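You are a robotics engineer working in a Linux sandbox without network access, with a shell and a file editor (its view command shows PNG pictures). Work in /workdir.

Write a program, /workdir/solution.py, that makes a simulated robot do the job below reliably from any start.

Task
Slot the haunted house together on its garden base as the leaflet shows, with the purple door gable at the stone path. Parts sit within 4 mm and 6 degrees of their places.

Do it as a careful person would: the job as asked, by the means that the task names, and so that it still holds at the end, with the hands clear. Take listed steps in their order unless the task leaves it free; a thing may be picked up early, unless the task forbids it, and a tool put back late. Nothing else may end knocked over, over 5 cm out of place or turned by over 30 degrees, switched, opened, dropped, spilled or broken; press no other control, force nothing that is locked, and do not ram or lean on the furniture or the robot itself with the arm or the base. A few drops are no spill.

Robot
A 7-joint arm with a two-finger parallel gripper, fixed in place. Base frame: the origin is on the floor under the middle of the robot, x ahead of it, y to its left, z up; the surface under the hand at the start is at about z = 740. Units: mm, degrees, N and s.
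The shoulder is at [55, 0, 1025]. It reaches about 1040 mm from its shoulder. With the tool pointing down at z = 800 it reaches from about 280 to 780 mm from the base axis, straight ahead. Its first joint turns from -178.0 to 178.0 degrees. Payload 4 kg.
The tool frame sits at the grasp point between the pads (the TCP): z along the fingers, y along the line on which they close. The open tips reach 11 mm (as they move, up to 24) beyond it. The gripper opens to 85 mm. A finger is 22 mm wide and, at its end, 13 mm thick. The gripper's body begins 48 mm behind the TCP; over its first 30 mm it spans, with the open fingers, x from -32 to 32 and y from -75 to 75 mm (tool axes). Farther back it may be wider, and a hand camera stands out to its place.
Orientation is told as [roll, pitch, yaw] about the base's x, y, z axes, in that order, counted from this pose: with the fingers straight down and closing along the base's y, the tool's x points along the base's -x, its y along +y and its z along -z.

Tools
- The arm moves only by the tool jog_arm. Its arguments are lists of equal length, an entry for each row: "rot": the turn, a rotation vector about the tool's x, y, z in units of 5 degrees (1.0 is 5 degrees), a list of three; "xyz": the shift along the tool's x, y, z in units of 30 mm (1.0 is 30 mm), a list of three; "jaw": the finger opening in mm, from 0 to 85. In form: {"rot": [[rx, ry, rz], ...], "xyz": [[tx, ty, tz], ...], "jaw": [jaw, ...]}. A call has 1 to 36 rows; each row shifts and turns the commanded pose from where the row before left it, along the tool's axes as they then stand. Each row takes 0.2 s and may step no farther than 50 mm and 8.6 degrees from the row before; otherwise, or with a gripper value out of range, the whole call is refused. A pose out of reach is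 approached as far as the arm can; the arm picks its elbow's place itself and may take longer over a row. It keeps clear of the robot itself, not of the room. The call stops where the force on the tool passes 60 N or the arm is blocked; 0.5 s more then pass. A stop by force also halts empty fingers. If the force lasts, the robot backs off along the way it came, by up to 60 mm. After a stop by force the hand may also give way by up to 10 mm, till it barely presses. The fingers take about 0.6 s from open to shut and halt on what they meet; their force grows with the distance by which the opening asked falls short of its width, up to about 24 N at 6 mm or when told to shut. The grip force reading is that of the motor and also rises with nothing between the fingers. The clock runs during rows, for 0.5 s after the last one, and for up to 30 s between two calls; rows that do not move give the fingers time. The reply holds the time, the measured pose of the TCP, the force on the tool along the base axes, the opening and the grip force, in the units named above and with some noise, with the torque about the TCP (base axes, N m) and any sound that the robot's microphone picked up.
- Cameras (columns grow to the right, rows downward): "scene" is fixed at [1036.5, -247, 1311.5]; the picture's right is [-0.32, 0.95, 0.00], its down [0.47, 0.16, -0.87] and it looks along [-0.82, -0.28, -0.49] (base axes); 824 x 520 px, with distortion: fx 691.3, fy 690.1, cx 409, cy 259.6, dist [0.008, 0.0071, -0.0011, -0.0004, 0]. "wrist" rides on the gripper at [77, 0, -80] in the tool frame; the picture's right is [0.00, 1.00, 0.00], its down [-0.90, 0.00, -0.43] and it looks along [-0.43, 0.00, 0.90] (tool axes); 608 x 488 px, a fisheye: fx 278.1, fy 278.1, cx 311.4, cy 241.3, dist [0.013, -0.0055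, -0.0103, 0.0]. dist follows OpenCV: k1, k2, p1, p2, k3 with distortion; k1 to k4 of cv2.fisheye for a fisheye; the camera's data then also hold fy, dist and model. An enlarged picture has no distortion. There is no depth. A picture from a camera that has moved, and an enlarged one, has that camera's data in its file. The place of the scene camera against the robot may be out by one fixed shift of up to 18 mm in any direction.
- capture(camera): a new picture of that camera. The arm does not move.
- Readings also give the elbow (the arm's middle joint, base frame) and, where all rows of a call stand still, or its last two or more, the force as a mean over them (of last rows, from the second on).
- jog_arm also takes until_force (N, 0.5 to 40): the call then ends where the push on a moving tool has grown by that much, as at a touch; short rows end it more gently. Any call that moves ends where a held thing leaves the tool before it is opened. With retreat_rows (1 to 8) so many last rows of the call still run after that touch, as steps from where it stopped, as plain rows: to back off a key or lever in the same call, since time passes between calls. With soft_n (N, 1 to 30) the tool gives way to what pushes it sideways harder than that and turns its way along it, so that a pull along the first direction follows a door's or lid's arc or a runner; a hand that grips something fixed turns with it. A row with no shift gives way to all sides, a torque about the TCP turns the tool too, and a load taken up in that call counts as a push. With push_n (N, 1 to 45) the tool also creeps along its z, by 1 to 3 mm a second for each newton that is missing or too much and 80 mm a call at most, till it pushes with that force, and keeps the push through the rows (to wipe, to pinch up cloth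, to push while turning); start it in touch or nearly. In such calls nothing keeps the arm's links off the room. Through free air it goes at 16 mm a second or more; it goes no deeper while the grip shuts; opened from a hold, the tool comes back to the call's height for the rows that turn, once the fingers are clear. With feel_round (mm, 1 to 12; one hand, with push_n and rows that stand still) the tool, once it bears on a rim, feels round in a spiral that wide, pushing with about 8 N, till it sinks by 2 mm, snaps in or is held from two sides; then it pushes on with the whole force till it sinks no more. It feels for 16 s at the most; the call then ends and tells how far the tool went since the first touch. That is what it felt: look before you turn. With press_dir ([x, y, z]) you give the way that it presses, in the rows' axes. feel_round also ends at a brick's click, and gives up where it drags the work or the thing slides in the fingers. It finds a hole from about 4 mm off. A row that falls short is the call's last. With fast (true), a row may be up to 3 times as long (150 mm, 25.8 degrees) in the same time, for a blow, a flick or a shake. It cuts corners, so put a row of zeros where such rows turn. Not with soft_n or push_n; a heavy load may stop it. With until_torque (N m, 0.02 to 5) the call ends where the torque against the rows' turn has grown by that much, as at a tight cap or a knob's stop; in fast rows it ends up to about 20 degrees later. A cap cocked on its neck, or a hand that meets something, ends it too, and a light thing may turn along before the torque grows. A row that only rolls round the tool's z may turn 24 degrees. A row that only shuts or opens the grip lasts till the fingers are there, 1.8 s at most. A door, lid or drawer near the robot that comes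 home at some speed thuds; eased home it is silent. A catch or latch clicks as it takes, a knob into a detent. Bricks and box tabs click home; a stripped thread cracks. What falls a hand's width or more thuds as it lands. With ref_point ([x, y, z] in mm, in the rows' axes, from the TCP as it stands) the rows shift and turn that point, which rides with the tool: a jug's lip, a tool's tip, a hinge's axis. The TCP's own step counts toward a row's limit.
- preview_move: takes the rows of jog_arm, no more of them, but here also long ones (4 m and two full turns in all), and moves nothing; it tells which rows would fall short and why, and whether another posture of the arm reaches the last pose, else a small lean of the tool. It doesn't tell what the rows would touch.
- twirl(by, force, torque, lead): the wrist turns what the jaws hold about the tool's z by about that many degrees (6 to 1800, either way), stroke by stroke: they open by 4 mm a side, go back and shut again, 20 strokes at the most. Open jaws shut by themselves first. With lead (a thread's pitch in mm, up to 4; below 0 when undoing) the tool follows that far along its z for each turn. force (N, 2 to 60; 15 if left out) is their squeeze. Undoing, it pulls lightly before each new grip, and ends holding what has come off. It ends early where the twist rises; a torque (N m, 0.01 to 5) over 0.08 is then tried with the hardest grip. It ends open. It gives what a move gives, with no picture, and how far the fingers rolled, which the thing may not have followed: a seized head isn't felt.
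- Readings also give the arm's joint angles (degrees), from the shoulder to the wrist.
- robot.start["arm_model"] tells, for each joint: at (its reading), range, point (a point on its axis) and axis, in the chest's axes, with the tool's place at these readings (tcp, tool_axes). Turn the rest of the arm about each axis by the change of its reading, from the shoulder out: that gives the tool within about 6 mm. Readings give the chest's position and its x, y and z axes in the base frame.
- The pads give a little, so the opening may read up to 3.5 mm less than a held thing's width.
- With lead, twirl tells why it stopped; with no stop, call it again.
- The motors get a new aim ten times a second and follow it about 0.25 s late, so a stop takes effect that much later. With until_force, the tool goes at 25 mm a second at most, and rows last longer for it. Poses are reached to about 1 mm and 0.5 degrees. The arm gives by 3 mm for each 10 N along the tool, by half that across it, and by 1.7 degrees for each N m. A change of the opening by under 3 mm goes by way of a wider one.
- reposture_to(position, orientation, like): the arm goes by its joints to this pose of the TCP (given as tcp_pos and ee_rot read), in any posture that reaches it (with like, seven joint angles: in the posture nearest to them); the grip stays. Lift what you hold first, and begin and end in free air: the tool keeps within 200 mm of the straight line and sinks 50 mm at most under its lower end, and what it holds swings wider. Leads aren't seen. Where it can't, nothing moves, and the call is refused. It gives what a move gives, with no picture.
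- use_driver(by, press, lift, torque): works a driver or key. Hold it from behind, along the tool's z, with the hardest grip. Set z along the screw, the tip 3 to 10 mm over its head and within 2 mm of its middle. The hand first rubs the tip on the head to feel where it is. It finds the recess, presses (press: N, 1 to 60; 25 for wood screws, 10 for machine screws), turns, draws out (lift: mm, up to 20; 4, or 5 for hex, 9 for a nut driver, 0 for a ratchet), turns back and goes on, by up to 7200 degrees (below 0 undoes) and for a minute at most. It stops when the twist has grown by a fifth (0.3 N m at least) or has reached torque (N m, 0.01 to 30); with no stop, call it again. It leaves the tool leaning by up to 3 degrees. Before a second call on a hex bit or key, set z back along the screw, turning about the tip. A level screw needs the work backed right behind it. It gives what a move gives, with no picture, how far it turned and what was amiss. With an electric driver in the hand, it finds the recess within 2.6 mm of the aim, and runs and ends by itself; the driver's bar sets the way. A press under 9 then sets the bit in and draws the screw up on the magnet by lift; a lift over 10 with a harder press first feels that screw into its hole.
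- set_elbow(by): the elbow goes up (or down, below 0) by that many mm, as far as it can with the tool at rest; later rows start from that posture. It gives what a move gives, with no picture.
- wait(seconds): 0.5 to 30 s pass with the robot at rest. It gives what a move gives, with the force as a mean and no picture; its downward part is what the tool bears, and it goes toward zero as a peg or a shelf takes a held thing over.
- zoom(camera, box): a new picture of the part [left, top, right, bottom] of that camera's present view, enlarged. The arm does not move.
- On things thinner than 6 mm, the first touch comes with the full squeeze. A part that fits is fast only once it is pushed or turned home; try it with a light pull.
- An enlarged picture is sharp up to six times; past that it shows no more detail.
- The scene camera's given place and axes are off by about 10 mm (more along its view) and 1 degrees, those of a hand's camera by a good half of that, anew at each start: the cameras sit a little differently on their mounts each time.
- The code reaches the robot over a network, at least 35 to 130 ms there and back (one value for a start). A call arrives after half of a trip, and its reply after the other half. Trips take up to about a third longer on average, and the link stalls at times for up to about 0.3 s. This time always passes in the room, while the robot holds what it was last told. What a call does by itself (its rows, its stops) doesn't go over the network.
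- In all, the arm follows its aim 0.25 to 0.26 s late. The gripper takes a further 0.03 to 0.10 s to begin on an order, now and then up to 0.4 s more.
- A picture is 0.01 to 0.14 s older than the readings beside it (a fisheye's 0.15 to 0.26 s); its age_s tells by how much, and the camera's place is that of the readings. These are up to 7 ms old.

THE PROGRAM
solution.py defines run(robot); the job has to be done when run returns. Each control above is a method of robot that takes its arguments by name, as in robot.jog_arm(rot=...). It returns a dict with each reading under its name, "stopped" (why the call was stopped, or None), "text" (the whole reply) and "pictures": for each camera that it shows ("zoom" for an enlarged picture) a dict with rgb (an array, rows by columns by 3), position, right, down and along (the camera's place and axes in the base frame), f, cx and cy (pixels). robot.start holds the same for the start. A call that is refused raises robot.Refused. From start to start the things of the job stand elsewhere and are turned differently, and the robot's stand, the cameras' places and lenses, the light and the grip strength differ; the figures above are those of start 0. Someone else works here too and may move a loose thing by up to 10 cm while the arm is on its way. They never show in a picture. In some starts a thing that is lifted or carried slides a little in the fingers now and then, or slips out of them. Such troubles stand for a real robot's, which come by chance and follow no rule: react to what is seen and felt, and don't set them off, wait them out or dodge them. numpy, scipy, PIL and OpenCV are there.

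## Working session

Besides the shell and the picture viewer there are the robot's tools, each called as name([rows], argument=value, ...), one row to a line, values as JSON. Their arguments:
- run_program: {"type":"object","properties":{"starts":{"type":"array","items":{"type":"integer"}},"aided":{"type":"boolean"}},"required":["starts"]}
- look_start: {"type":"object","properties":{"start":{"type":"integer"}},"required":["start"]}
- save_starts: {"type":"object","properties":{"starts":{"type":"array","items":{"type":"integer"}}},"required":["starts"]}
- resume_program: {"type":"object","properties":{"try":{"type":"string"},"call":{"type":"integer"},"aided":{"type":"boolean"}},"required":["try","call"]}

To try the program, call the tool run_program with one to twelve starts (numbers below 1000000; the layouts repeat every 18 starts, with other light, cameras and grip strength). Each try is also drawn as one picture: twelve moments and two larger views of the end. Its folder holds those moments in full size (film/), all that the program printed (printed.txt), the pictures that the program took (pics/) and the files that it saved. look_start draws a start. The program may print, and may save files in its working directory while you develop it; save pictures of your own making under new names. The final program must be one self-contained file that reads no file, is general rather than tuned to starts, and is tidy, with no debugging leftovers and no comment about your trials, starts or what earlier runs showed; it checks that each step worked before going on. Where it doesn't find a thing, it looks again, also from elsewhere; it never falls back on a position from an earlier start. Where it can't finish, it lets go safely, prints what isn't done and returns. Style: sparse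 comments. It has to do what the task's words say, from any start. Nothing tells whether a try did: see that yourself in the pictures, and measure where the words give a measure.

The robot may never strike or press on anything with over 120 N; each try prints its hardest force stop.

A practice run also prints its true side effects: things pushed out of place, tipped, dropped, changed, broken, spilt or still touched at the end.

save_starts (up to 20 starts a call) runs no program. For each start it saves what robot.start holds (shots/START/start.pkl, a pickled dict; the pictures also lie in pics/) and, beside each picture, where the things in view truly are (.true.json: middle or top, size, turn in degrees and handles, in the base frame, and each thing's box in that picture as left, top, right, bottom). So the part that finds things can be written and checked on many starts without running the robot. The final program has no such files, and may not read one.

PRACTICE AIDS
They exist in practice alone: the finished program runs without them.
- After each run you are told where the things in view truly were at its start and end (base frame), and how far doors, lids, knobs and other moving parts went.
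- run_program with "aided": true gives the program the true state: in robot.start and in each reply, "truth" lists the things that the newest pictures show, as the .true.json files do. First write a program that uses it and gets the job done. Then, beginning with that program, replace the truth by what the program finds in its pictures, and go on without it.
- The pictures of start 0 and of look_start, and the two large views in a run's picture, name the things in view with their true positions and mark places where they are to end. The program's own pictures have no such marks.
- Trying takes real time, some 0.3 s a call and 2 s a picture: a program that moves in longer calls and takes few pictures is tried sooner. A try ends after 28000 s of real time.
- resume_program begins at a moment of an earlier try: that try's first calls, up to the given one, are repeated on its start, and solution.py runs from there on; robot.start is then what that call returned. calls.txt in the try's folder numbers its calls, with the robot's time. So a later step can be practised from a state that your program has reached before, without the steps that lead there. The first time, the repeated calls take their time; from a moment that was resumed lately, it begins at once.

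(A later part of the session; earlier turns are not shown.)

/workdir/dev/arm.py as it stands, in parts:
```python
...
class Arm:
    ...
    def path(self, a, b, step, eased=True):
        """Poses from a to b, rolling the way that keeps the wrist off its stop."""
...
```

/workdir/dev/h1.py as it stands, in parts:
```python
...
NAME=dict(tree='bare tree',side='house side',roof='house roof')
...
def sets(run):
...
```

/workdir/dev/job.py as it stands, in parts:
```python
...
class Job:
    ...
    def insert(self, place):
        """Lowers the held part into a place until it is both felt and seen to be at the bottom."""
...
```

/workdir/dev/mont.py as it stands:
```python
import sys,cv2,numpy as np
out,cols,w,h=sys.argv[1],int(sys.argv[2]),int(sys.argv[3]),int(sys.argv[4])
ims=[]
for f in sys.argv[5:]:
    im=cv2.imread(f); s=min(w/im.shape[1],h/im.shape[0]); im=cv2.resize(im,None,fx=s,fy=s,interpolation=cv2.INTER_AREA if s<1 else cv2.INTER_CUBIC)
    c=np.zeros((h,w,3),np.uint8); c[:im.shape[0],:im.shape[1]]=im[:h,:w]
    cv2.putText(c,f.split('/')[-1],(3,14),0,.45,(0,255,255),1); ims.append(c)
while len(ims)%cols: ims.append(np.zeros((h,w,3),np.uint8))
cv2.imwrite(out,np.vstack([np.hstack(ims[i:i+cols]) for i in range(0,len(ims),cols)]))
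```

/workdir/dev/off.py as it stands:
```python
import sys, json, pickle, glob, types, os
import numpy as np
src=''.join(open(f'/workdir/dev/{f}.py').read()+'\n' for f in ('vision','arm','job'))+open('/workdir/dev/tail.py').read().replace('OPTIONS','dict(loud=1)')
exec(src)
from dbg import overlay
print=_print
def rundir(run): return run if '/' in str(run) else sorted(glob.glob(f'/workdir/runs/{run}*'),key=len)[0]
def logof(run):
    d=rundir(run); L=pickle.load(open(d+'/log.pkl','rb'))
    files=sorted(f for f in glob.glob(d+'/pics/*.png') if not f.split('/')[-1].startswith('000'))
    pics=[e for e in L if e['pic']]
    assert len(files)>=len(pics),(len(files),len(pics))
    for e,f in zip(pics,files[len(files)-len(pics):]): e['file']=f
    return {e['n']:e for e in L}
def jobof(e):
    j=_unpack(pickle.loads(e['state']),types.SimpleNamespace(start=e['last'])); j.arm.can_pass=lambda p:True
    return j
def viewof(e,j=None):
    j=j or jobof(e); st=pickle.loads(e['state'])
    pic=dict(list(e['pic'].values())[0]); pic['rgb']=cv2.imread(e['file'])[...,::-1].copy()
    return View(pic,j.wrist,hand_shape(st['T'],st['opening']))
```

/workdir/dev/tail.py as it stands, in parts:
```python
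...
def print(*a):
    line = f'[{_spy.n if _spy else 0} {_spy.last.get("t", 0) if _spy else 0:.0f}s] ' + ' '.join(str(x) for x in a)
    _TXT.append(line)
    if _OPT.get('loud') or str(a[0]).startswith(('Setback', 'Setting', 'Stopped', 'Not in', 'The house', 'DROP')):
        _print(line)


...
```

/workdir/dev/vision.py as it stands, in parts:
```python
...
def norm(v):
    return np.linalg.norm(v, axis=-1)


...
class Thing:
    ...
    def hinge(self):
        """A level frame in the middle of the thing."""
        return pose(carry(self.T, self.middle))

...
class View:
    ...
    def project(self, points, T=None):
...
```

run_program(starts=[1,3,5,6,7,8,11,13], aided=true)

```text
start 1: the program ran to its end; ended at 547 s after 257 calls; force stops 0; side effects: none; picture: runs/017_start1/film.png
truly, at the start (base frame, mm): garden base middle [378.0, -553.0, 748.0], turned 79.0 degrees; door gable middle [588.0, -523.0, 811.0], turned -179.0 degrees; window gable middle [164.0, -615.0, 811.0], turned 164.0 degrees; bare tree middle [185.0, -542.0, 796.0], turned 164.0 degrees; ghost middle [584.0, -373.0, 778.0], turned -179.0 degrees; house side middle [586.0, -448.0, 779.0], turned -179.0 degrees; house side middle [205.0, -470.0, 779.0], turned 164.0 degrees; house roof middle [289.0, -323.0, 789.0], turned -9.0 degrees; slotted block middle [185.0, -542.0, 748.0], turned 164.0 degrees; short leg middle [-154.0, -581.0, 775.0], turned 0.0 degrees; short leg middle [-154.0, -627.0, 775.0], turned 0.0 degrees; long leg middle [-146.0, -673.0, 777.0], turned 0.0 degrees; leg block middle [-150.0, -650.0, 751.0], turned 180.0 degrees; long leg middle [-146.0, -719.0, 777.0], turned 0.0 degrees
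truly, at the end (base frame, mm): garden base middle [377.0, -551.0, 748.0], turned 80.0 degrees; door gable middle [392.0, -582.0, 811.0], turned 80.0 degrees; window gable middle [317.0, -569.0, 811.0], turned 80.0 degrees; bare tree middle [196.0, -504.0, 788.0], turned 164.0 degrees; ghost middle [577.0, -433.0, 777.0], turned 152.0 degrees; house side middle [426.0, -454.0, 756.0], turned 170.0 degrees; house side middle [206.0, -467.0, 779.0], turned 164.0 degrees; house roof middle [289.0, -323.0, 789.0], turned -9.0 degrees; slotted block middle [185.0, -541.0, 748.0], turned 164.0 degrees; slotted block middle [586.0, -447.0, 748.0], turned -179.0 degrees
[25 48s] DROP window gable 0 0.62 [ 167. -619.  856.]
[27 51s] Setback: the window gable slipped
[87 175s] DROP door gable 1 0.76 [ 428. -573.  903.]
[89 178s] Setback: the door gable slipped
[153 302s] DROP side 1 0.69 [ 423. -502.  891.]
[155 305s] Setback: the side slipped
[173 352s] DROP gave up side
[173 352s] Setback: there is no room for the hand at the side
[187 376s] DROP ghost 1 0.29 [ 541. -414.  903.]
[189 379s] Setback: the ghost slipped
[223 472s] DROP gave up ghost
[223 472s] Setback: the ghost was not found again
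[235 493s] DROP tree 0 0.68 [ 180. -544.  862.]
[237 496s] Setback: the tree slipped
[255 540s] DROP gave up tree
[255 540s] Setback: there is no room for the hand at the tree
[257 547s] The house is together.
real 846 cpu 128

start 3: the program ran to its end; ended at 675 s after 319 calls; force stops 0; side effects: none; picture: runs/017_start3/film.png
truly, at the start (base frame, mm): garden base middle [368.0, -567.0, 748.0], turned -178.0 degrees; door gable middle [568.0, -529.0, 811.0], turned -179.0 degrees; window gable middle [156.0, -523.0, 811.0], turned 179.0 degrees; bare tree middle [157.0, -448.0, 796.0], turned 179.0 degrees; ghost middle [565.0, -379.0, 778.0], turned -179.0 degrees; house side middle [566.0, -454.0, 779.0], turned -179.0 degrees; house side middle [158.0, -373.0, 779.0], turned 179.0 degrees; house roof middle [404.0, -391.0, 789.0], turned -26.0 degrees; slotted block middle [157.0, -448.0, 748.0], turned 179.0 degrees; slotted block middle [566.0, -454.0, 748.0], turned -179.0 degrees
truly, at the end (base frame, mm): garden base middle [368.0, -566.0, 748.0], turned -177.0 degrees; door gable middle [395.0, -544.0, 811.0], turned -177.0 degrees; window gable middle [398.0, -621.0, 811.0], turned -177.0 degrees; bare tree middle [219.0, -480.0, 758.0], turned -128.0 degrees; ghost middle [306.0, -521.0, 778.0], turned -177.0 degrees; house side middle [355.0, -585.0, 791.0], turned 93.0 degrees; house side middle [438.0, -580.0, 791.0], turned 93.0 degrees; house roof middle [396.0, -583.0, 860.0], turned 3.0 degrees; slotted block middle [157.0, -448.0, 748.0], turned 179.0 degrees; slotted block middle [566.0, -454.0, 748.0], turned -179.0 degrees; leaflet middle [338.0, -833.0, 873.0], turned 167.0 degrees
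[28 56s] DROP window gable 1 0.54 [ 286. -564.  902.]
[30 59s] Setback: the window gable slipped
[84 162s] DROP door gable 0 0.35 [ 563. -518.  820.]
[86 165s] Setback: the door gable slipped
[144 282s] DROP side 2 0.35 [ 352. -583.  874.]
[146 285s] Setback: the side slipped
[205 404s] DROP roof 2 0.45 [ 397. -581.  858.]
[207 407s] Setback: the roof slipped
[239 480s] DROP ghost 2 0.26 [ 305. -520.  886.]
[241 483s] Setback: the ghost slipped
[273 558s] DROP tree 0 0.56 [ 157. -445.  867.]
[275 560s] Setback: the tree slipped
[317 667s] DROP gave up tree
[317 667s] Setback: the tree was not found again
[319 675s] The house is together.
real 1023 cpu 153

start 5: the program ran to its end; ended at 1109 s after 574 calls; force stops 0; side effects: none; picture: runs/017_start5/film.png
truly, at the start (base frame, mm): garden base middle [221.0, -617.0, 748.0], turned -175.0 degrees; door gable middle [420.0, -647.0, 811.0], turned 160.0 degrees; window gable middle [16.0, -671.0, 811.0], turned -176.0 degrees; bare tree middle [11.0, -597.0, 796.0], turned -176.0 degrees; ghost middle [471.0, -506.0, 778.0], turned 160.0 degrees; house side middle [445.0, -576.0, 779.0], turned 160.0 degrees; house side middle [6.0, -522.0, 779.0], turned -176.0 degrees; house roof middle [174.0, -435.0, 789.0], turned -119.0 degrees; slotted block middle [445.0, -576.0, 748.0], turned 160.0 degrees
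truly, at the end (base frame, mm): garden base middle [223.0, -616.0, 748.0], turned -175.0 degrees; door gable middle [250.0, -594.0, 811.0], turned -175.0 degrees; window gable middle [255.0, -669.0, 811.0], turned 5.0 degrees; bare tree middle [158.0, -599.0, 758.0], turned 178.0 degrees; ghost middle [-8.0, -553.0, 758.0], turned 115.0 degrees; house side middle [211.0, -635.0, 791.0], turned 95.0 degrees; house side middle [295.0, -629.0, 791.0], turned -86.0 degrees; house roof middle [253.0, -632.0, 860.0], turned 5.0 degrees; slotted block middle [11.0, -598.0, 748.0], turned -176.0 degrees; slotted block middle [446.0, -577.0, 748.0], turned 161.0 degrees
[27 54s] DROP window gable 1 0.81 [ 212. -633.  902.]
[29 57s] Setback: the window gable slipped
[116 229s] DROP door gable 1 0.22 [ 381. -628.  903.]
[118 232s] Setback: the door gable slipped
[177 339s] DROP side 1 0.65 [ 287. -614.  891.]
[179 342s] Setback: the side slipped
[288 545s] DROP roof 1 0.81 [ 235. -587.  892.]
[290 548s] Setback: the roof slipped
[350 660s] DROP ghost 1 0.86 [ 196. -566.  934.]
[352 663s] Setback: the ghost slipped
[416 806s] Setback: the ghost was not found
[432 835s] Setback: the ghost was not found
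[448 864s] Setback: the ghost was not found
[464 894s] Setback: the ghost was not found
[480 922s] Setback: the ghost was not found
[496 950s] Setback: the ghost was not found
[512 981s] Setback: the ghost was not found
[528 1009s] Setback: the ghost was not found
[538 1029s] DROP gave up ghost
[538 1029s] Setback: there is no room for the hand at the ghost
[552 1055s] DROP tree 1 0.88 [ 155. -651.  935.]
[554 1058s] Setback: the tree slipped
[572 1101s] DROP gave up tree
[572 1101s] Setback: there is no room for the hand at the tree
[574 1109s] The house is together.
real 1628 cpu 234

start 6: the program ran to its end; ended at 1091 s after 578 calls; force stops 0; side effects: none; picture: runs/017_start6/film.png
truly, at the start (base frame, mm): garden base middle [601.0, -369.0, 748.0], turned -132.0 degrees; door gable middle [750.0, -231.0, 811.0], turned -132.0 degrees; window gable middle [498.0, -551.0, 811.0], turned -133.0 degrees; bare tree middle [443.0, -501.0, 796.0], turned -133.0 degrees; ghost middle [639.0, -130.0, 778.0], turned -132.0 degrees; house side middle [694.0, -180.0, 779.0], turned -132.0 degrees; house side middle [387.0, -450.0, 779.0], turned -133.0 degrees; house roof middle [486.0, -218.0, 789.0], turned 120.0 degrees; slotted block middle [694.0, -180.0, 748.0], turned -132.0 degrees
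truly, at the end (base frame, mm): garden base middle [599.0, -368.0, 748.0], turned -131.0 degrees; door gable middle [602.0, -334.0, 811.0], turned 49.0 degrees; window gable middle [659.0, -383.0, 811.0], turned -131.0 degrees; bare tree middle [444.0, -502.0, 796.0], turned -133.0 degrees; ghost middle [663.0, -170.0, 758.0], turned 52.0 degrees; house side middle [658.0, -327.0, 791.0], turned 139.0 degrees; house side middle [388.0, -451.0, 779.0], turned -133.0 degrees; house roof middle [484.0, -217.0, 789.0], turned 121.0 degrees; slotted block middle [444.0, -502.0, 748.0], turned -133.0 degrees; slotted block middle [700.0, -178.0, 748.0], turned -131.0 degrees
[25 52s] DROP window gable 0 0.63 [ 480. -533.  855.]
[27 56s] Setback: the window gable slipped
[85 167s] DROP door gable 1 0.83 [ 637. -327.  902.]
[87 170s] Setback: the door gable slipped
[174 351s] DROP side 2 0.82 [ 657. -326.  847.]
[176 353s] Setback: the side slipped
[194 400s] DROP gave up side
[194 400s] Setback: there is no room for the hand at the side
[206 420s] DROP ghost 0 0.6 [ 639. -126.  856.]
[208 423s] Setback: the ghost slipped
[272 564s] Setback: the ghost was not found
[288 592s] Setback: the ghost was not found
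[304 620s] Setback: the ghost was not found
[320 648s] Setback: the ghost was not found
[336 675s] Setback: the ghost was not found
[352 702s] Setback: the ghost was not found
[368 730s] Setback: the ghost was not found
[384 758s] Setback: the ghost was not found
[400 787s] Setback: the ghost was not found
[416 815s] Setback: the ghost was not found
[432 843s] Setback: the ghost was not found
[448 869s] Setback: the ghost was not found
[464 897s] Setback: the ghost was not found
[480 923s] Setback: the ghost was not found
[496 950s] Setback: the ghost was not found
[512 976s] Setback: the ghost was not found
[528 1004s] Setback: the ghost was not found
[544 1031s] Setback: the ghost was not found
[560 1057s] Setback: the ghost was not found
[576 1085s] Setback: the ghost was not found
[578 1090s] Not in place: ghost, tree
real 1590 cpu 222

start 7: the program ran to its end; ended at 1227 s after 669 calls; force stops 0; side effects: none; picture: runs/017_start7/film.png
truly, at the start (base frame, mm): garden base middle [315.0, -518.0, 748.0], turned -5.0 degrees; door gable middle [541.0, -521.0, 811.0], turned 178.0 degrees; window gable middle [124.0, -526.0, 811.0], turned -174.0 degrees; bare tree middle [116.0, -451.0, 796.0], turned -174.0 degrees; ghost middle [546.0, -371.0, 778.0], turned 178.0 degrees; house side middle [543.0, -446.0, 779.0], turned 178.0 degrees; house side middle [107.0, -377.0, 779.0], turned -174.0 degrees; house roof middle [343.0, -332.0, 789.0], turned -154.0 degrees; slotted block middle [116.0, -451.0, 748.0], turned -174.0 degrees; leaflet middle [334.0, -748.0, 873.0], turned 175.0 degrees; slotted block middle [543.0, -446.0, 748.0], turned 178.0 degrees
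truly, at the end (base frame, mm): garden base middle [319.0, -519.0, 748.0], turned -5.0 degrees; door gable middle [289.0, -537.0, 811.0], turned 176.0 degrees; window gable middle [315.0, -447.0, 758.0], turned -47.0 degrees; bare tree middle [82.0, -455.0, 758.0], turned 72.0 degrees; ghost middle [375.0, -572.0, 778.0], turned 175.0 degrees; house side middle [541.0, -444.0, 779.0], turned 177.0 degrees; house side middle [108.0, -377.0, 779.0], turned -174.0 degrees; house roof middle [344.0, -326.0, 789.0], turned -156.0 degrees; slotted block middle [116.0, -452.0, 748.0], turned -174.0 degrees; slotted block middle [541.0, -444.0, 748.0], turned 178.0 degrees; leaflet middle [334.0, -748.0, 873.0], turned 175.0 degrees
[27 57s] DROP window gable 1 0.7 [ 247. -481.  903.]
[29 60s] Setback: the window gable slipped
[63 149s] DROP gave up window gable
[63 149s] Setback: the window gable was not found again
[76 177s] DROP door gable 0 0.35 [ 540. -517.  820.]
[78 180s] Setback: the door gable slipped
[167 317s] Setback: the door gable would not go in
[229 445s] DROP ghost 1 0.7 [ 427. -510.  903.]
[231 447s] Setback: the ghost slipped
[319 624s] DROP tree 1 0.88 [ 360. -493.  903.]
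[321 627s] Setback: the tree slipped
[379 752s] Setback: the tree was not found
[395 779s] Setback: the tree was not found
[411 804s] Setback: the tree was not found
[427 831s] Setback: the tree was not found
[443 856s] Setback: the tree was not found
[459 882s] Setback: the tree was not found
[475 908s] Setback: the tree was not found
[491 934s] Setback: the tree was not found
[507 959s] Setback: the tree was not found
[523 985s] Setback: the tree was not found
[539 1011s] Setback: the tree was not found
[555 1038s] Setback: the tree was not found
[571 1065s] Setback: the tree was not found
[587 1092s] Setback: the tree was not found
[603 1118s] Setback: the tree was not found
[619 1145s] Setback: the tree was not found
[635 1171s] Setback: the tree was not found
[651 1197s] Setback: the tree was not found
[667 1222s] Setback: the tree was not found
[669 1227s] Not in place: tree
real 1840 cpu 269

start 8: the program ran to its end; ended at 963 s after 468 calls; force stops 0; side effects: none; picture: runs/017_start8/film.png
truly, at the start (base frame, mm): garden base middle [310.0, -620.0, 748.0], turned 169.0 degrees; door gable middle [500.0, -584.0, 811.0], turned 176.0 degrees; window gable middle [108.0, -604.0, 811.0], turned 179.0 degrees; bare tree middle [109.0, -529.0, 796.0], turned 179.0 degrees; ghost middle [509.0, -434.0, 778.0], turned 176.0 degrees; house side middle [505.0, -509.0, 779.0], turned 176.0 degrees; house side middle [110.0, -454.0, 779.0], turned 179.0 degrees; house roof middle [315.0, -414.0, 789.0], turned 170.0 degrees; slotted block middle [109.0, -529.0, 748.0], turned 179.0 degrees; slotted block middle [505.0, -509.0, 748.0], turned 176.0 degrees
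truly, at the end (base frame, mm): garden base middle [297.0, -598.0, 748.0], turned 165.0 degrees; door gable middle [329.0, -586.0, 811.0], turned 165.0 degrees; window gable middle [310.0, -659.0, 811.0], turned 165.0 degrees; bare tree middle [80.0, -516.0, 758.0], turned -120.0 degrees; ghost middle [431.0, -499.0, 754.0], turned -121.0 degrees; house side middle [279.0, -612.0, 791.0], turned 75.0 degrees; house side middle [360.0, -633.0, 791.0], turned 75.0 degrees; house roof middle [314.0, -409.0, 789.0], turned 169.0 degrees; slotted block middle [108.0, -529.0, 748.0], turned 180.0 degrees; slotted block middle [504.0, -509.0, 748.0], turned 177.0 degrees
[27 52s] DROP window gable 0 0.58 [ 113. -603.  857.]
[29 56s] Setback: the window gable slipped
[173 303s] DROP door gable 0 0.52 [ 490. -573.  847.]
[175 306s] Setback: the door gable slipped
[246 448s] DROP side 0 0.73 [ 495. -504.  865.]
[248 451s] Setback: the side slipped
[334 615s] DROP roof 0 0.68 [ 313. -406.  854.]
[336 618s] Setback: the roof slipped
[362 692s] DROP gave up roof
[362 692s] Setback: the roof was not found again
[373 728s] DROP ghost 1 0.38 [ 410. -475.  905.]
[375 731s] Setback: the ghost slipped
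[409 820s] DROP gave up ghost
[409 820s] Setback: the ghost was not found again
[422 850s] DROP tree 1 0.26 [ 135. -553.  903.]
[424 853s] Setback: the tree slipped
[466 954s] DROP gave up tree
[466 954s] Setback: the tree was not found again
[468 963s] The house is together.
real 1403 cpu 210

start 11: the program ran to its end; ended at 1063 s after 537 calls; force stops 0; side effects: none; picture: runs/017_start11/film.png
truly, at the start (base frame, mm): garden base middle [318.0, -609.0, 748.0], turned -169.0 degrees; door gable middle [510.0, -610.0, 811.0], turned 180.0 degrees; window gable middle [127.0, -556.0, 811.0], turned -173.0 degrees; bare tree middle [118.0, -482.0, 796.0], turned -173.0 degrees; ghost middle [510.0, -460.0, 778.0], turned 180.0 degrees; house side middle [510.0, -535.0, 779.0], turned 180.0 degrees; house side middle [109.0, -407.0, 779.0], turned -173.0 degrees; house roof middle [517.0, -359.0, 789.0], turned -6.0 degrees; slotted block middle [118.0, -482.0, 748.0], turned -173.0 degrees; short leg middle [-204.0, -631.0, 775.0], turned 0.0 degrees; short leg middle [-204.0, -677.0, 775.0], turned 0.0 degrees; long leg middle [-196.0, -723.0, 777.0], turned 0.0 degrees; leg block middle [-200.0, -700.0, 751.0], turned 180.0 degrees; long leg middle [-196.0, -769.0, 777.0], turned 0.0 degrees
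truly, at the end (base frame, mm): garden base middle [318.0, -608.0, 748.0], turned -169.0 degrees; door gable middle [342.0, -583.0, 811.0], turned -169.0 degrees; window gable middle [356.0, -658.0, 811.0], turned -169.0 degrees; bare tree middle [257.0, -651.0, 796.0], turned 11.0 degrees; ghost middle [250.0, -573.0, 778.0], turned -169.0 degrees; house side middle [390.0, -613.0, 791.0], turned 101.0 degrees; house side middle [308.0, -629.0, 791.0], turned 101.0 degrees; house roof middle [349.0, -620.0, 860.0], turned 11.0 degrees; slotted block middle [119.0, -485.0, 748.0], turned -174.0 degrees; slotted block middle [510.0, -531.0, 748.0], turned -180.0 degrees
[27 49s] DROP window gable 0 0.67 [ 114. -553.  867.]
[29 52s] Setback: the window gable slipped
[146 287s] DROP door gable 2 0.63 [ 340. -582.  817.]
[148 289s] Setback: the door gable slipped
[177 357s] DROP side 1 0.44 [ 202. -513.  892.]
[179 360s] Setback: the side slipped
[296 582s] DROP roof 1 0.59 [ 411. -511.  891.]
[298 585s] Setback: the roof slipped
[372 739s] DROP ghost 2 0.53 [ 249. -574.  848.]
[374 742s] Setback: the ghost slipped
[471 940s] DROP tree 0 0.34 [ 118. -485.  828.]
[473 942s] Setback: the tree slipped
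[537 1063s] The house is together.
real 1545 cpu 200

start 13: the program ran to its end; ended at 2796 s after 1274 calls; force stops 0; side effects: none; picture: runs/017_start13/film.png
truly, at the start (base frame, mm): garden base middle [224.0, -608.0, 748.0], turned 174.0 degrees; door gable middle [425.0, -582.0, 811.0], turned 175.0 degrees; window gable middle [7.0, -584.0, 811.0], turned 177.0 degrees; bare tree middle [11.0, -509.0, 796.0], turned 177.0 degrees; ghost middle [439.0, -433.0, 778.0], turned 175.0 degrees; house side middle [432.0, -508.0, 779.0], turned 175.0 degrees; house side middle [15.0, -434.0, 779.0], turned 177.0 degrees; house roof middle [199.0, -409.0, 789.0], turned -82.0 degrees; slotted block middle [11.0, -509.0, 748.0], turned 177.0 degrees
truly, at the end (base frame, mm): garden base middle [227.0, -619.0, 748.0], turned 174.0 degrees; door gable middle [258.0, -602.0, 811.0], turned 174.0 degrees; window gable middle [249.0, -678.0, 811.0], turned -6.0 degrees; bare tree middle [124.0, -563.0, 771.0], turned 172.0 degrees; ghost middle [173.0, -565.0, 778.0], turned 173.0 degrees; house side middle [211.0, -635.0, 791.0], turned 84.0 degrees; house side middle [295.0, -645.0, 791.0], turned -96.0 degrees; house roof middle [254.0, -640.0, 860.0], turned -6.0 degrees; slotted block middle [12.0, -512.0, 748.0], turned 176.0 degrees; slotted block middle [429.0, -514.0, 748.0], turned 174.0 degrees; leaflet middle [182.0, -844.0, 873.0], turned 171.0 degrees
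[28 50s] DROP window gable 0 0.42 [  -5. -576.  828.]
[30 52s] Setback: the window gable slipped
[123 238s] DROP door gable 2 0.63 [ 254. -585.  817.]
[125 241s] Setback: the door gable slipped
[180 360s] Setback: the grip missed the door gable
[235 484s] Setback: the grip missed the door gable
[290 609s] Setback: the grip missed the door gable
[343 730s] Setback: the grip missed the door gable
[396 852s] Setback: the grip missed the door gable
[449 977s] Setback: the grip missed the door gable
[503 1098s] Setback: the grip missed the door gable
[556 1221s] Setback: the grip missed the door gable
[611 1346s] Setback: the grip missed the door gable
[667 1472s] Setback: the grip missed the door gable
[719 1592s] Setback: the grip missed the door gable
[774 1712s] Setback: the grip missed the door gable
[828 1838s] Setback: the grip missed the door gable
[914 2015s] DROP side 1 0.32 [ 386. -553.  893.]
[916 2018s] Setback: the side slipped
[1034 2240s] DROP roof 1 0.33 [ 218. -478.  892.]
[1036 2243s] Setback: the roof slipped
[1095 2360s] DROP ghost 2 0.3 [ 175. -557.  884.]
[1097 2362s] Setback: the ghost slipped
[1128 2426s] DROP tree 1 0.34 [  64. -555.  934.]
[1130 2429s] Setback: the tree slipped
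[1157 2492s] Setback: the grip missed the tree
[1184 2560s] Setback: the grip missed the tree
[1213 2626s] Setback: the grip missed the tree
[1238 2690s] Setback: the grip missed the tree
[1272 2779s] DROP gave up tree
[1272 2779s] Setback: the tree was not found again
[1274 2796s] The house is together.
real 3313 cpu 451
```

```bash
cd /workdir; for s in 1 3 5 6 7 8 11; do echo == $s; grep -E "DROP|hunt|inspect|plan.*stage 2|Setback.*(missed|slid|go in)|laid" runs/017_start$s/dbg.txt | sed -E 's/ +/ /g; s/stretch.*//' | cut -c1-130 | awk '/DROP (window|door)/{p=0} /DROP (side|roof|ghost|tree)/{p=1} p' ; done
```

```text
== 1
[153 302s] DROP side 1 0.69 [ 423. -502. 891.]
[165 324s] hunt side [0.81 0.53 0.54 0.55 0.15 0.79 0.82 0.11 0. 0. 0.09 0.09 0. ] [ 427.4 -454.6 754.6]
[173 352s] inspect side 0.91 [ 427.1 -454.1 755.7] [[-0.07, -0.4, -0.91], [0.16, 0.9, -0.41]]
[173 352s] DROP gave up side
[187 376s] DROP ghost 1 0.29 [ 541. -414. 903.]
[199 399s] hunt ghost [0.31 0.19 0.23 0.3 0.11 0.19 0.11 0.23 0.16 0.14] [ 384.2 -274.8 888.4]
[207 422s] hunt ghost [0. 0.19 0. 0. 0. 0. 0.35 0. 0.13 0.21] [ 408.3 -589. 764.3]
[215 446s] hunt ghost [0.38 0.21 0. 0.13 0.21 0.41 0. 0.17 0. 0.2 ] [ 322.8 -754.4 789.1]
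[223 472s] inspect ghost 0.13 [ 321.9 -754.4 791.4] [[-0.32, -0.78, 0.53], [-0.94, 0.35, -0.05]]
[223 472s] DROP gave up ghost
[235 493s] DROP tree 0 0.68 [ 180. -544. 862.]
[247 515s] hunt tree [0.59 0.22 0.28 0.18 0.37 0.18 0.39 0.18 0.08 0.16] [ 196.9 -503.3 783.4]
[255 540s] inspect tree 0.78 [ 196.3 -504.5 786.5] [[0.04, 0.63, -0.78], [0.32, 0.73, 0.61]]
[255 540s] DROP gave up tree
== 3
[144 282s] DROP side 2 0.35 [ 352. -583. 874.]
[156 304s] hunt side [0.64 0.47 0. 0.32 0. 0.17 0.32 0.07 0.12 0.12 0.61 0.61 0. ] [ 355. -585.3 789. ]
[164 332s] inspect side 0.89 [ 354.1 -584.7 790. ] [[-1.0, -0.04, -0.01], [-0.01, -0.0, 1.0]]
[205 404s] DROP roof 2 0.45 [ 397. -581. 858.]
[217 426s] hunt roof [0.11 0.12 0.1 0.14 0.1 0.08 0.11 0.14 0.81 0.81] [ 395.8 -582.4 858.6]
[225 452s] inspect roof 0.78 [ 395.7 -582. 859.8] [[-0.05, 1.0, 0.0], [0.0, -0.0, 1.0]]
[239 480s] DROP ghost 2 0.26 [ 305. -520. 886.]
[251 502s] hunt ghost [0.42 0.29 0.4 0.24 0.75 0.27 0.45 0.19 0.75 0.22] [ 305.3 -519.5 778.8]
[259 530s] inspect ghost 0.83 [ 305. -520.1 777.5] [[0.04, -1.0, -0.0], [-0.0, -0.0, 1.0]]
[273 558s] DROP tree 0 0.56 [ 157. -445. 867.]
[285 579s] hunt tree [0. 0.19 0. 0.3 0.48 0.44 0.64 0. 0.08 0.17] [ 109.9 -379.4 784.7]
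[293 604s] inspect tree 0.26 [ 110.1 -379.4 787.9] [[-0.02, -0.98, -0.21], [-0.73, -0.13, 0.68]]
[301 619s] hunt tree [0.19 0.12 0.23 0. 0.29 0.17 0.17 0.14 0.08 0.17] [ 70.1 -240.1 888.3]
[309 644s] hunt tree [0.33 0.35 0.44 0.26 0.44 0.35 0.37 0.31 0.13 0.17] [-174.5 -715.5 752.7]
[317 667s] inspect tree 0.10 [-173.9 -716.2 753.2] [[-0.85, 0.1, -0.52], [-0.09, -1.0, -0.04]]
[317 667s] DROP gave up tree
== 5
[177 339s] DROP side 1 0.65 [ 287. -614. 891.]
[189 362s] hunt side [0.89 0.62 0.89 0.24 0.19 0.27 0.2 0.26 0.18 0.17 0.06 0.06 0.05] [ 284.6 -619.6 842.9]
[197 389s] inspect side 0.88 [ 284.3 -619.5 843. ] [[0.74, 0.06, 0.67], [-0.48, -0.65, 0.59]]
[199 389s] plan side cost 83 stage 2>1 on rack way 0 4 at [ 0. 66.] tilt 42 36 
[288 545s] DROP roof 1 0.81 [ 235. -587. 892.]
[300 567s] hunt roof [0.74 0.31 0.24 0.21 0.23 0.27 0.24 0.23 0.15 0.16] [ 224.2 -588.7 872.5]
[308 596s] inspect roof 0.73 [ 224. -588.2 872.4] [[0.4, 0.91, 0.03], [-0.45, 0.17, 0.88]]
[309 596s] plan roof cost 22 stage 2>0 on base way 0 20 at [ 0. 94.] tilt 29 0 
[350 660s] DROP ghost 1 0.86 [ 196. -566. 934.]
[362 681s] hunt ghost [0.81 0. 0. 0.11 0.08 0.26 0. 0.16 0. 0. ] [ 155.4 -529.3 749.3]
[370 705s] inspect ghost 0.90 [ 154.5 -528.4 750.5] [[0.03, -0.36, -0.93], [-0.85, 0.49, -0.22]]
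[371 705s] plan ghost cost 149 stage 2>2 on rack way 1 34 at [0. 8.] tilt 21 0 
[388 744s] laid 12.594771805330424 [-0.18 -0.45 1.92] 34.2
[398 764s] inspect ghost 0.91 [ 57.5 -529.7 757.2] [[-0.0, -0.0, -1.0], [0.87, 0.5, -0.0]]
[399 764s] plan ghost cost 50 stage 2>0 on base way 2 4 at [ 0. 71.] tilt 50 0 
[417 806s] plan ghost cost 50 stage 2>0 on base way 2 4 at [ 0. 71.] tilt 50 0 
[433 835s] plan ghost cost 50 stage 2>0 on base way 2 4 at [ 0. 71.] tilt 50 0 
[449 864s] plan ghost cost 50 stage 2>0 on base way 2 4 at [ 0. 71.] tilt 50 0 
[465 894s] plan ghost cost 50 stage 2>0 on base way 2 4 at [ 0. 71.] tilt 50 0 
[481 922s] plan ghost cost 50 stage 2>0 on base way 2 4 at [ 0. 71.] tilt 50 0 
[497 950s] plan ghost cost 50 stage 2>0 on base way 2 4 at [ 0. 71.] tilt 50 0 
[513 981s] plan ghost cost 50 stage 2>0 on base way 2 4 at [ 0. 71.] tilt 50 0 
[529 1009s] plan ghost cost 50 stage 2>0 on base way 2 4 at [ 0. 71.] tilt 50 0 
[538 1029s] DROP gave up ghost
[552 1055s] DROP tree 1 0.88 [ 155. -651. 935.]
[564 1076s] hunt tree [0.23 0.66 0.22 0.22 0.16 0.24 0.12 0.35 0.15 0.1 ] [ 158.6 -599. 757.5]
[572 1101s] inspect tree 0.72 [ 158.1 -598.9 757.3] [[-0.01, -0.0, -1.0], [0.03, 1.0, -0.0]]
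[572 1101s] DROP gave up tree
== 6
[174 351s] DROP side 2 0.82 [ 657. -326. 847.]
[186 374s] hunt side [0. 0. 0. 0. 0.18 0. 0. 0. 0.74 0.74 0.09 0.09 0. ] [ 658.1 -326.3 789.4]
[194 400s] inspect side 0.89 [ 657.3 -326.3 789.5] [[0.66, 0.75, -0.0], [0.0, -0.0, 1.0]]
[194 400s] DROP gave up side
[206 420s] DROP ghost 0 0.6 [ 639. -126. 856.]
[218 442s] hunt ghost [0.86 0.63 0.46 0.4 0.3 0.4 0.38 0.32 0. 0.22] [ 682.8 -122.2 755.1]
[226 467s] inspect ghost 0.78 [ 682.4 -122.2 756. ] [[-0.0, 0.01, 1.0], [0.94, 0.35, 0.0]]
[227 467s] plan ghost cost 145 stage 2>2 on rack way 1 66.9 at [ 0. 22.] tilt 0 0 
[243 502s] laid 12.474189537932602 [-0.03 -0.63 -0.08] 67.2
[253 523s] inspect ghost 0.76 [ 639.5 -114. 756.4] [[0.0, 0.01, 1.0], [-0.74, 0.68, -0.01]]
[254 523s] plan ghost cost 71 stage 2>0 on base way 2 4 at [ 0. 71.] tilt 50 0 
[273 564s] plan ghost cost 71 stage 2>0 on base way 2 4 at [ 0. 71.] tilt 50 0 
[289 592s] plan ghost cost 71 stage 2>0 on base way 2 4 at [ 0. 71.] tilt 50 0 
[305 620s] plan ghost cost 71 stage 2>0 on base way 2 4 at [ 0. 71.] tilt 50 0 
[321 648s] plan ghost cost 71 stage 2>0 on base way 2 4 at [ 0. 71.] tilt 50 0 
[337 675s] plan ghost cost 71 stage 2>0 on base way 2 4 at [ 0. 71.] tilt 50 0 
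[353 702s] plan ghost cost 71 stage 2>0 on base way 2 4 at [ 0. 71.] tilt 50 0 
[369 730s] plan ghost cost 71 stage 2>0 on base way 2 4 at [ 0. 71.] tilt 50 0 
[385 758s] plan ghost cost 71 stage 2>0 on base way 2 4 at [ 0. 71.] tilt 50 0 
[401 787s] plan ghost cost 71 stage 2>0 on base way 2 4 at [ 0. 71.] tilt 50 0 
[417 815s] plan ghost cost 71 stage 2>0 on base way 2 4 at [ 0. 71.] tilt 50 0 
[433 843s] plan ghost cost 71 stage 2>0 on base way 2 4 at [ 0. 71.] tilt 50 0 
[449 869s] plan ghost cost 71 stage 2>0 on base way 2 4 at [ 0. 71.] tilt 50 0 
[465 897s] plan ghost cost 71 stage 2>0 on base way 2 4 at [ 0. 71.] tilt 50 0 
[481 923s] plan ghost cost 71 stage 2>0 on base way 2 4 at [ 0. 71.] tilt 50 0 
[497 950s] plan ghost cost 71 stage 2>0 on base way 2 4 at [ 0. 71.] tilt 50 0 
[513 976s] plan ghost cost 71 stage 2>0 on base way 2 4 at [ 0. 71.] tilt 50 0 
[529 1004s] plan ghost cost 71 stage 2>0 on base way 2 4 at [ 0. 71.] tilt 50 0 
[545 1031s] plan ghost cost 71 stage 2>0 on base way 2 4 at [ 0. 71.] tilt 50 0 
[561 1057s] plan ghost cost 71 stage 2>0 on base way 2 4 at [ 0. 71.] tilt 50 0 
== 7
[229 445s] DROP ghost 1 0.7 [ 427. -510. 903.]
[241 465s] hunt ghost [0.25 0.71 0.19 0.24 0.24 0.27 0.19 0.27 0.13 0.21] [ 462.3 -492.2 751.4]
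[249 489s] inspect ghost 0.88 [ 461.5 -492. 750.2] [[-0.32, 0.01, 0.95], [0.64, 0.74, 0.21]]
[250 489s] plan ghost cost 159 stage 2>2 on base way 1 29.5 at [ 0. 47.] tilt 19 0 
[266 519s] laid 13.747374330891034 [-0.21 0.28 2.46] 29.3
[276 538s] inspect ghost 0.77 [ 393.9 -461.8 756.9] [[-0.02, -0.01, 1.0], [0.5, 0.86, 0.02]]
[277 538s] plan ghost cost 55 stage 2>0 on base way 2 4 at [ 0. 71.] tilt 50 0 
[319 624s] DROP tree 1 0.88 [ 360. -493. 903.]
[331 646s] hunt tree [0.64 0.33 0.42 0.25 0. 0.28 0.32 0.22 0.05 0.12] [ 381.3 -443.2 754.4]
[339 670s] inspect tree 0.77 [ 380.8 -442.7 758.7] [[-0.17, -0.02, -0.98], [0.15, 0.99, -0.04]]
[340 670s] plan tree cost 188 stage 2>2 on rack way 1 22 at [ 0. -13.] tilt 10 0 
[353 703s] laid 36.264538982119916 [ 0.87 -0.43 -0.01] 21.8
[363 723s] inspect tree 0.69 [ 82.7 -455.2 756.5] [[-0.03, -0.0, -1.0], [-0.95, 0.3, 0.03]]
[364 723s] plan tree cost 71 stage 2>0 on base way 2 4 at [ 0. 108.] tilt 50 0 
[380 752s] plan tree cost 71 stage 2>0 on base way 2 4 at [ 0. 108.] tilt 50 0 
[396 779s] plan tree cost 71 stage 2>0 on base way 2 4 at [ 0. 108.] tilt 50 0 
[412 804s] plan tree cost 71 stage 2>0 on base way 2 4 at [ 0. 108.] tilt 50 0 
[428 831s] plan tree cost 71 stage 2>0 on base way 2 4 at [ 0. 108.] tilt 50 0 
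[444 856s] plan tree cost 71 stage 2>0 on base way 2 4 at [ 0. 108.] tilt 50 0 
[460 882s] plan tree cost 71 stage 2>0 on base way 2 4 at [ 0. 108.] tilt 50 0 
[476 908s] plan tree cost 71 stage 2>0 on base way 2 4 at [ 0. 108.] tilt 50 0 
[492 934s] plan tree cost 71 stage 2>0 on base way 2 4 at [ 0. 108.] tilt 50 0 
[508 959s] plan tree cost 71 stage 2>0 on base way 2 4 at [ 0. 108.] tilt 50 0 
[524 985s] plan tree cost 71 stage 2>0 on base way 2 4 at [ 0. 108.] tilt 50 0 
[540 1011s] plan tree cost 71 stage 2>0 on base way 2 4 at [ 0. 108.] tilt 50 0 
[556 1038s] plan tree cost 71 stage 2>0 on base way 2 4 at [ 0. 108.] tilt 50 0 
[572 1065s] plan tree cost 71 stage 2>0 on base way 2 4 at [ 0. 108.] tilt 50 0 
[588 1092s] plan tree cost 71 stage 2>0 on base way 2 4 at [ 0. 108.] tilt 50 0 
[604 1118s] plan tree cost 71 stage 2>0 on base way 2 4 at [ 0. 108.] tilt 50 0 
[620 1145s] plan tree cost 71 stage 2>0 on base way 2 4 at [ 0. 108.] tilt 50 0 
[636 1171s] plan tree cost 71 stage 2>0 on base way 2 4 at [ 0. 108.] tilt 50 0 
[652 1197s] plan tree cost 71 stage 2>0 on base way 2 4 at [ 0. 108.] tilt 50 0 
== 8
[246 448s] DROP side 0 0.73 [ 495. -504. 865.]
[258 470s] hunt side [0.71 0.43 0.47 0.74 0.35 0.39 0.33 0.4 0.13 0.13 0.06 0.06 0.3 ] [ 490.6 -503.4 790.1]
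[266 497s] inspect side 0.74 [ 490.3 -503.5 790.7] [[-0.06, -1.0, -0.0], [-0.0, -0.0, 1.0]]
[267 497s] plan side cost 6 stage 2>0 on base way 0 4 at [ 0. 66.] tilt 0 0 
[334 615s] DROP roof 0 0.68 [ 313. -406. 854.]
[346 637s] hunt roof [0.26 0.23 0.22 0.24 0.19 0.22 0.24 0.3 0.1 0.1 ] [ 293.8 -405.3 760.7]
[354 663s] hunt roof [0.17 0.19 0.17 0.22 0.19 0.17 0.16 0.15 0.08 0.08] [ 311.5 -401.6 704. ]
[362 692s] hunt roof [0.14 0.21 0.18 0.07 0.06 0.04 0.07 0.11 0.06 0.06] [ 321.2 -406.2 713.7]
[362 692s] DROP gave up roof
[373 728s] DROP ghost 1 0.38 [ 410. -475. 905.]
[385 750s] hunt ghost [0.2 0.21 0. 0.19 0.17 0.18 0.17 0.27 0.13 0. ] [ 308.1 -352.2 818.2]
[393 777s] hunt ghost [0.25 0.21 0.24 0.24 0.15 0.48 0.32 0.36 0.12 0.14] [ 302.7 -349.9 813.1]
[401 803s] inspect ghost 0.13 [ 301.8 -349.8 810.5] [[-0.41, -0.9, -0.14], [0.15, -0.22, 0.96]]
[409 820s] hunt ghost [0.28 0.23 0.21 0.23 0.24 0.16 0.14 0.26 0. 0. ] [ 214.2 -829.5 830.9]
[409 820s] DROP gave up ghost
[422 850s] DROP tree 1 0.26 [ 135. -553. 903.]
[434 871s] hunt tree [0.24 0.17 0.14 0.32 0.3 0.64 0.16 0.26 0. 0.2 ] [ 80.2 -517.2 753.9]
[442 894s] inspect tree 0.47 [ 79.3 -516.8 753.4] [[0.02, 0.0, -1.0], [-0.86, 0.5, -0.02]]
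[450 910s] hunt tree [0.17 0.25 0.17 0.24 0.28 0.24 0. 0.27 0. 0.18] [ 95.7 -456.2 746.6]
[458 931s] hunt tree [0.26 0.32 0.44 0.27 0.26 0.29 0.3 0.33 0. 0.12] [-217.9 -740.6 758.4]
[466 954s] inspect tree 0.10 [-218. -741.7 756.8] [[-0.85, 0.3, -0.43], [0.25, 0.95, 0.17]]
[466 954s] DROP gave up tree
== 11
[177 357s] DROP side 1 0.44 [ 202. -513. 892.]
[189 378s] hunt side [0.68 0.44 0.39 0.55 0.15 0.17 0.18 0.22 0. 0. 0. 0. 0.34] [ 239.4 -472.5 741.3]
[197 403s] inspect side 0.93 [ 239.3 -472.3 741.5] [[0.01, 0.01, 1.0], [0.71, 0.7, -0.01]]
[198 403s] plan side cost 167 stage 2>2 on rack way 1 70 at [ 0. 35.] tilt 1 0 
[214 435s] laid 66.99676105132028 [-0.7 0.15 0.06] 70.0
[224 456s] inspect side 0.93 [ 160.2 -416.5 757.8] [[-0.01, -0.0, 1.0], [0.86, 0.51, 0.01]]
[225 456s] plan side cost 63 stage 2>0 on base way 2 4 at [ 0. 86.] tilt 50 0 
[296 582s] DROP roof 1 0.59 [ 411. -511. 891.]
[308 603s] hunt roof [0.6 0.36 0.32 0.22 0.24 0.68 0.31 0.25 0.16 0.16] [ 400.3 -512.6 799. ]
[316 632s] inspect roof 0.48 [ 399.7 -512.6 802.5] [[0.14, 0.99, -0.02], [0.04, 0.01, 1.0]]
[324 647s] hunt roof [0.73 0.15 0.28 0.23 0.36 0.27 0.34 0.3 0.11 0.11] [ 398.7 -512.2 801. ]
[332 672s] inspect roof 0.66 [ 398.1 -512.3 803.4] [[-0.15, -0.99, 0.02], [0.0, 0.02, 1.0]]
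[333 672s] plan roof cost 26 stage 2>0 on base way 0 20 at [ 0. 94.] tilt 1 0 
[372 739s] DROP ghost 2 0.53 [ 249. -574. 848.]
[384 761s] hunt ghost [0.81 0.19 0.26 0.21 0.34 0.22 0.29 0.21 0. 0.14] [ 217.1 -542. 752.2]
[392 788s] inspect ghost 0.71 [ 216.4 -541.7 753. ] [[-0.09, 0.44, 0.89], [-0.9, 0.35, -0.26]]
[393 788s] plan ghost cost 186 stage 2>2 on rack way 1 34 at [0. 8.] tilt 27 0 
[408 826s] laid 12.458781010730263 [-0.75 1.66 2.2 ] 34.1
[418 847s] inspect ghost 0.80 [ 479.7 -448. 757.5] [[-0.0, -0.0, 1.0], [-0.42, 0.91, 0.0]]
[419 847s] plan ghost cost 67 stage 2>0 on base way 2 4 at [ 0. 71.] tilt 50 0 
[471 940s] DROP tree 0 0.34 [ 118. -485. 828.]
[483 961s] hunt tree [0.68 0.39 0.32 0.28 0.36 0.32 0.26 0.34 0.07 0.65] [ 118.3 -484. 799.5]
[491 982s] inspect tree 0.75 [ 117.9 -484.7 795.1] [[0.09, -1.0, -0.0], [-0.01, -0.0, 1.0]]
```

```bash
cd /workdir; cat > dev/crop.py <<'E'
"""crop.py run n kind ...: the four locate views ending at n, cropped round the true place"""
import sys; sys.path.insert(0,'/workdir/dev')
from h1 import *
ims=[]; a=sys.argv[1:]
for run,n in zip(a[::2],a[1::2]):
    L=logof(run); ns=[s for s in sets(run) if s[-1]>=int(n)][0]; j=jobof(L[ns[-1]]); p=j.lost
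    tr=[t for n in ns for t in L[n]['truth'] if t['name']==NAME.get(p.kind,p.kind)]
    others=[q.hinge[:3,3] for q in j.world if q.kind==p.kind]
    tr=max(tr,key=lambda t:min([norm(o-t['centre']) for o in others]+[999])); print(run,tr)
    for k in ns:
        v=viewof(L[k],j); u,w=v.project(np.array(tr['centre'])+j.arm.offset).astype(int)
        im=cv2.copyMakeBorder(v.rgb[...,::-1].astype(np.uint8),90,90,90,90,cv2.BORDER_CONSTANT)[w:w+180,u:u+180]
        f=f'/tmp/c{len(ims)}_{run[4:]}_{k}.png'; cv2.imwrite(f,cv2.resize(im,(360,360),interpolation=cv2.INTER_CUBIC)); ims.append(f)
os.system(f'python3 /workdir/dev/mont.py /workdir/dev/m.png 4 360 360 '+' '.join(ims))
E
python3 dev/crop.py 017_start1 199 017_start3 285 017_start8 346 017_start8 385 017_start7 30; sed -n '/DROP/,/gave up/p' runs/017_start7/dbg.txt | head -12 | cut -c1-150
```

```text
017_start1 {'name': 'ghost', 'centre': [577.0, -433.0, 777.0], 'size': [46.0, 4.0, 67.0], 'yaw': 152.0, 'tilt': 80, 'foot_top_z': [748.0, 805.0]}
017_start3 {'name': 'bare tree', 'centre': [219.0, -480.0, 758.0], 'size': [52.0, 4.0, 104.0], 'yaw': -128.0, 'tilt': 90, 'foot_top_z': [756.0, 760.0]}
017_start8 {'name': 'house roof', 'centre': [314.0, -409.0, 789.0], 'size': [126.0, 104.0, 97.0], 'yaw': 169.0, 'tilt': 0, 'foot_top_z': [740.0, 837.0]}
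017_start8 {'name': 'ghost', 'centre': [431.0, -499.0, 754.0], 'size': [46.0, 4.0, 67.0], 'yaw': -121.0, 'tilt': 72, 'foot_top_z': [738.0, 769.0]}
017_start7 {'name': 'window gable', 'centre': [258.0, -495.0, 823.0], 'size': [110.0, 4.0, 134.0], 'yaw': -48.0, 'tilt': 0, 'foot_top_z': [756.0, 890.0]}
[27 57s] DROP window gable 1 0.7 [ 247. -481.  903.]
[28 59s]     !! 28 heard: thud
[29 60s] Setback: the window gable slipped
[39 80s] hunt window gable [0.31 0.26 0.29 0.22 0.22 0.28 0.33 0.32 0.14 0.07] [ 268.3 -506.9  804. ]
[47 106s] hunt window gable [0.4  0.42 0.38 0.17 0.21 0.2  0.16 0.19 0.18 0.06] [ 252.2 -486.4  812.4]
[55 133s] inspect window gable 0.32 [ 252.8 -488.   814.6] [[-0.75, -0.66, 0.02], [-0.46, 0.51, -0.73]]
[55 133s]      truth: est-true [-0.7 -0.1 12.3] tilt est/true 136.6 0 <<<<<
[63 149s] hunt window gable [0.25 0.3  0.27 0.19 0.27 0.23 0.19 0.26 0.08 0.33] [ 124.3 -525.2  817.8]
[63 149s] DROP gave up window gable
[76 177s] DROP door gable 0 0.35 [ 540. -517.  820.]
[78 180s] Setback: the door gable slipped
[88 200s] hunt door gable [0.87 0.87 0.25 0.3  0.2  0.19 0.25 0.24 0.04 0.39] [ 544.8 -517.   821.8]
```

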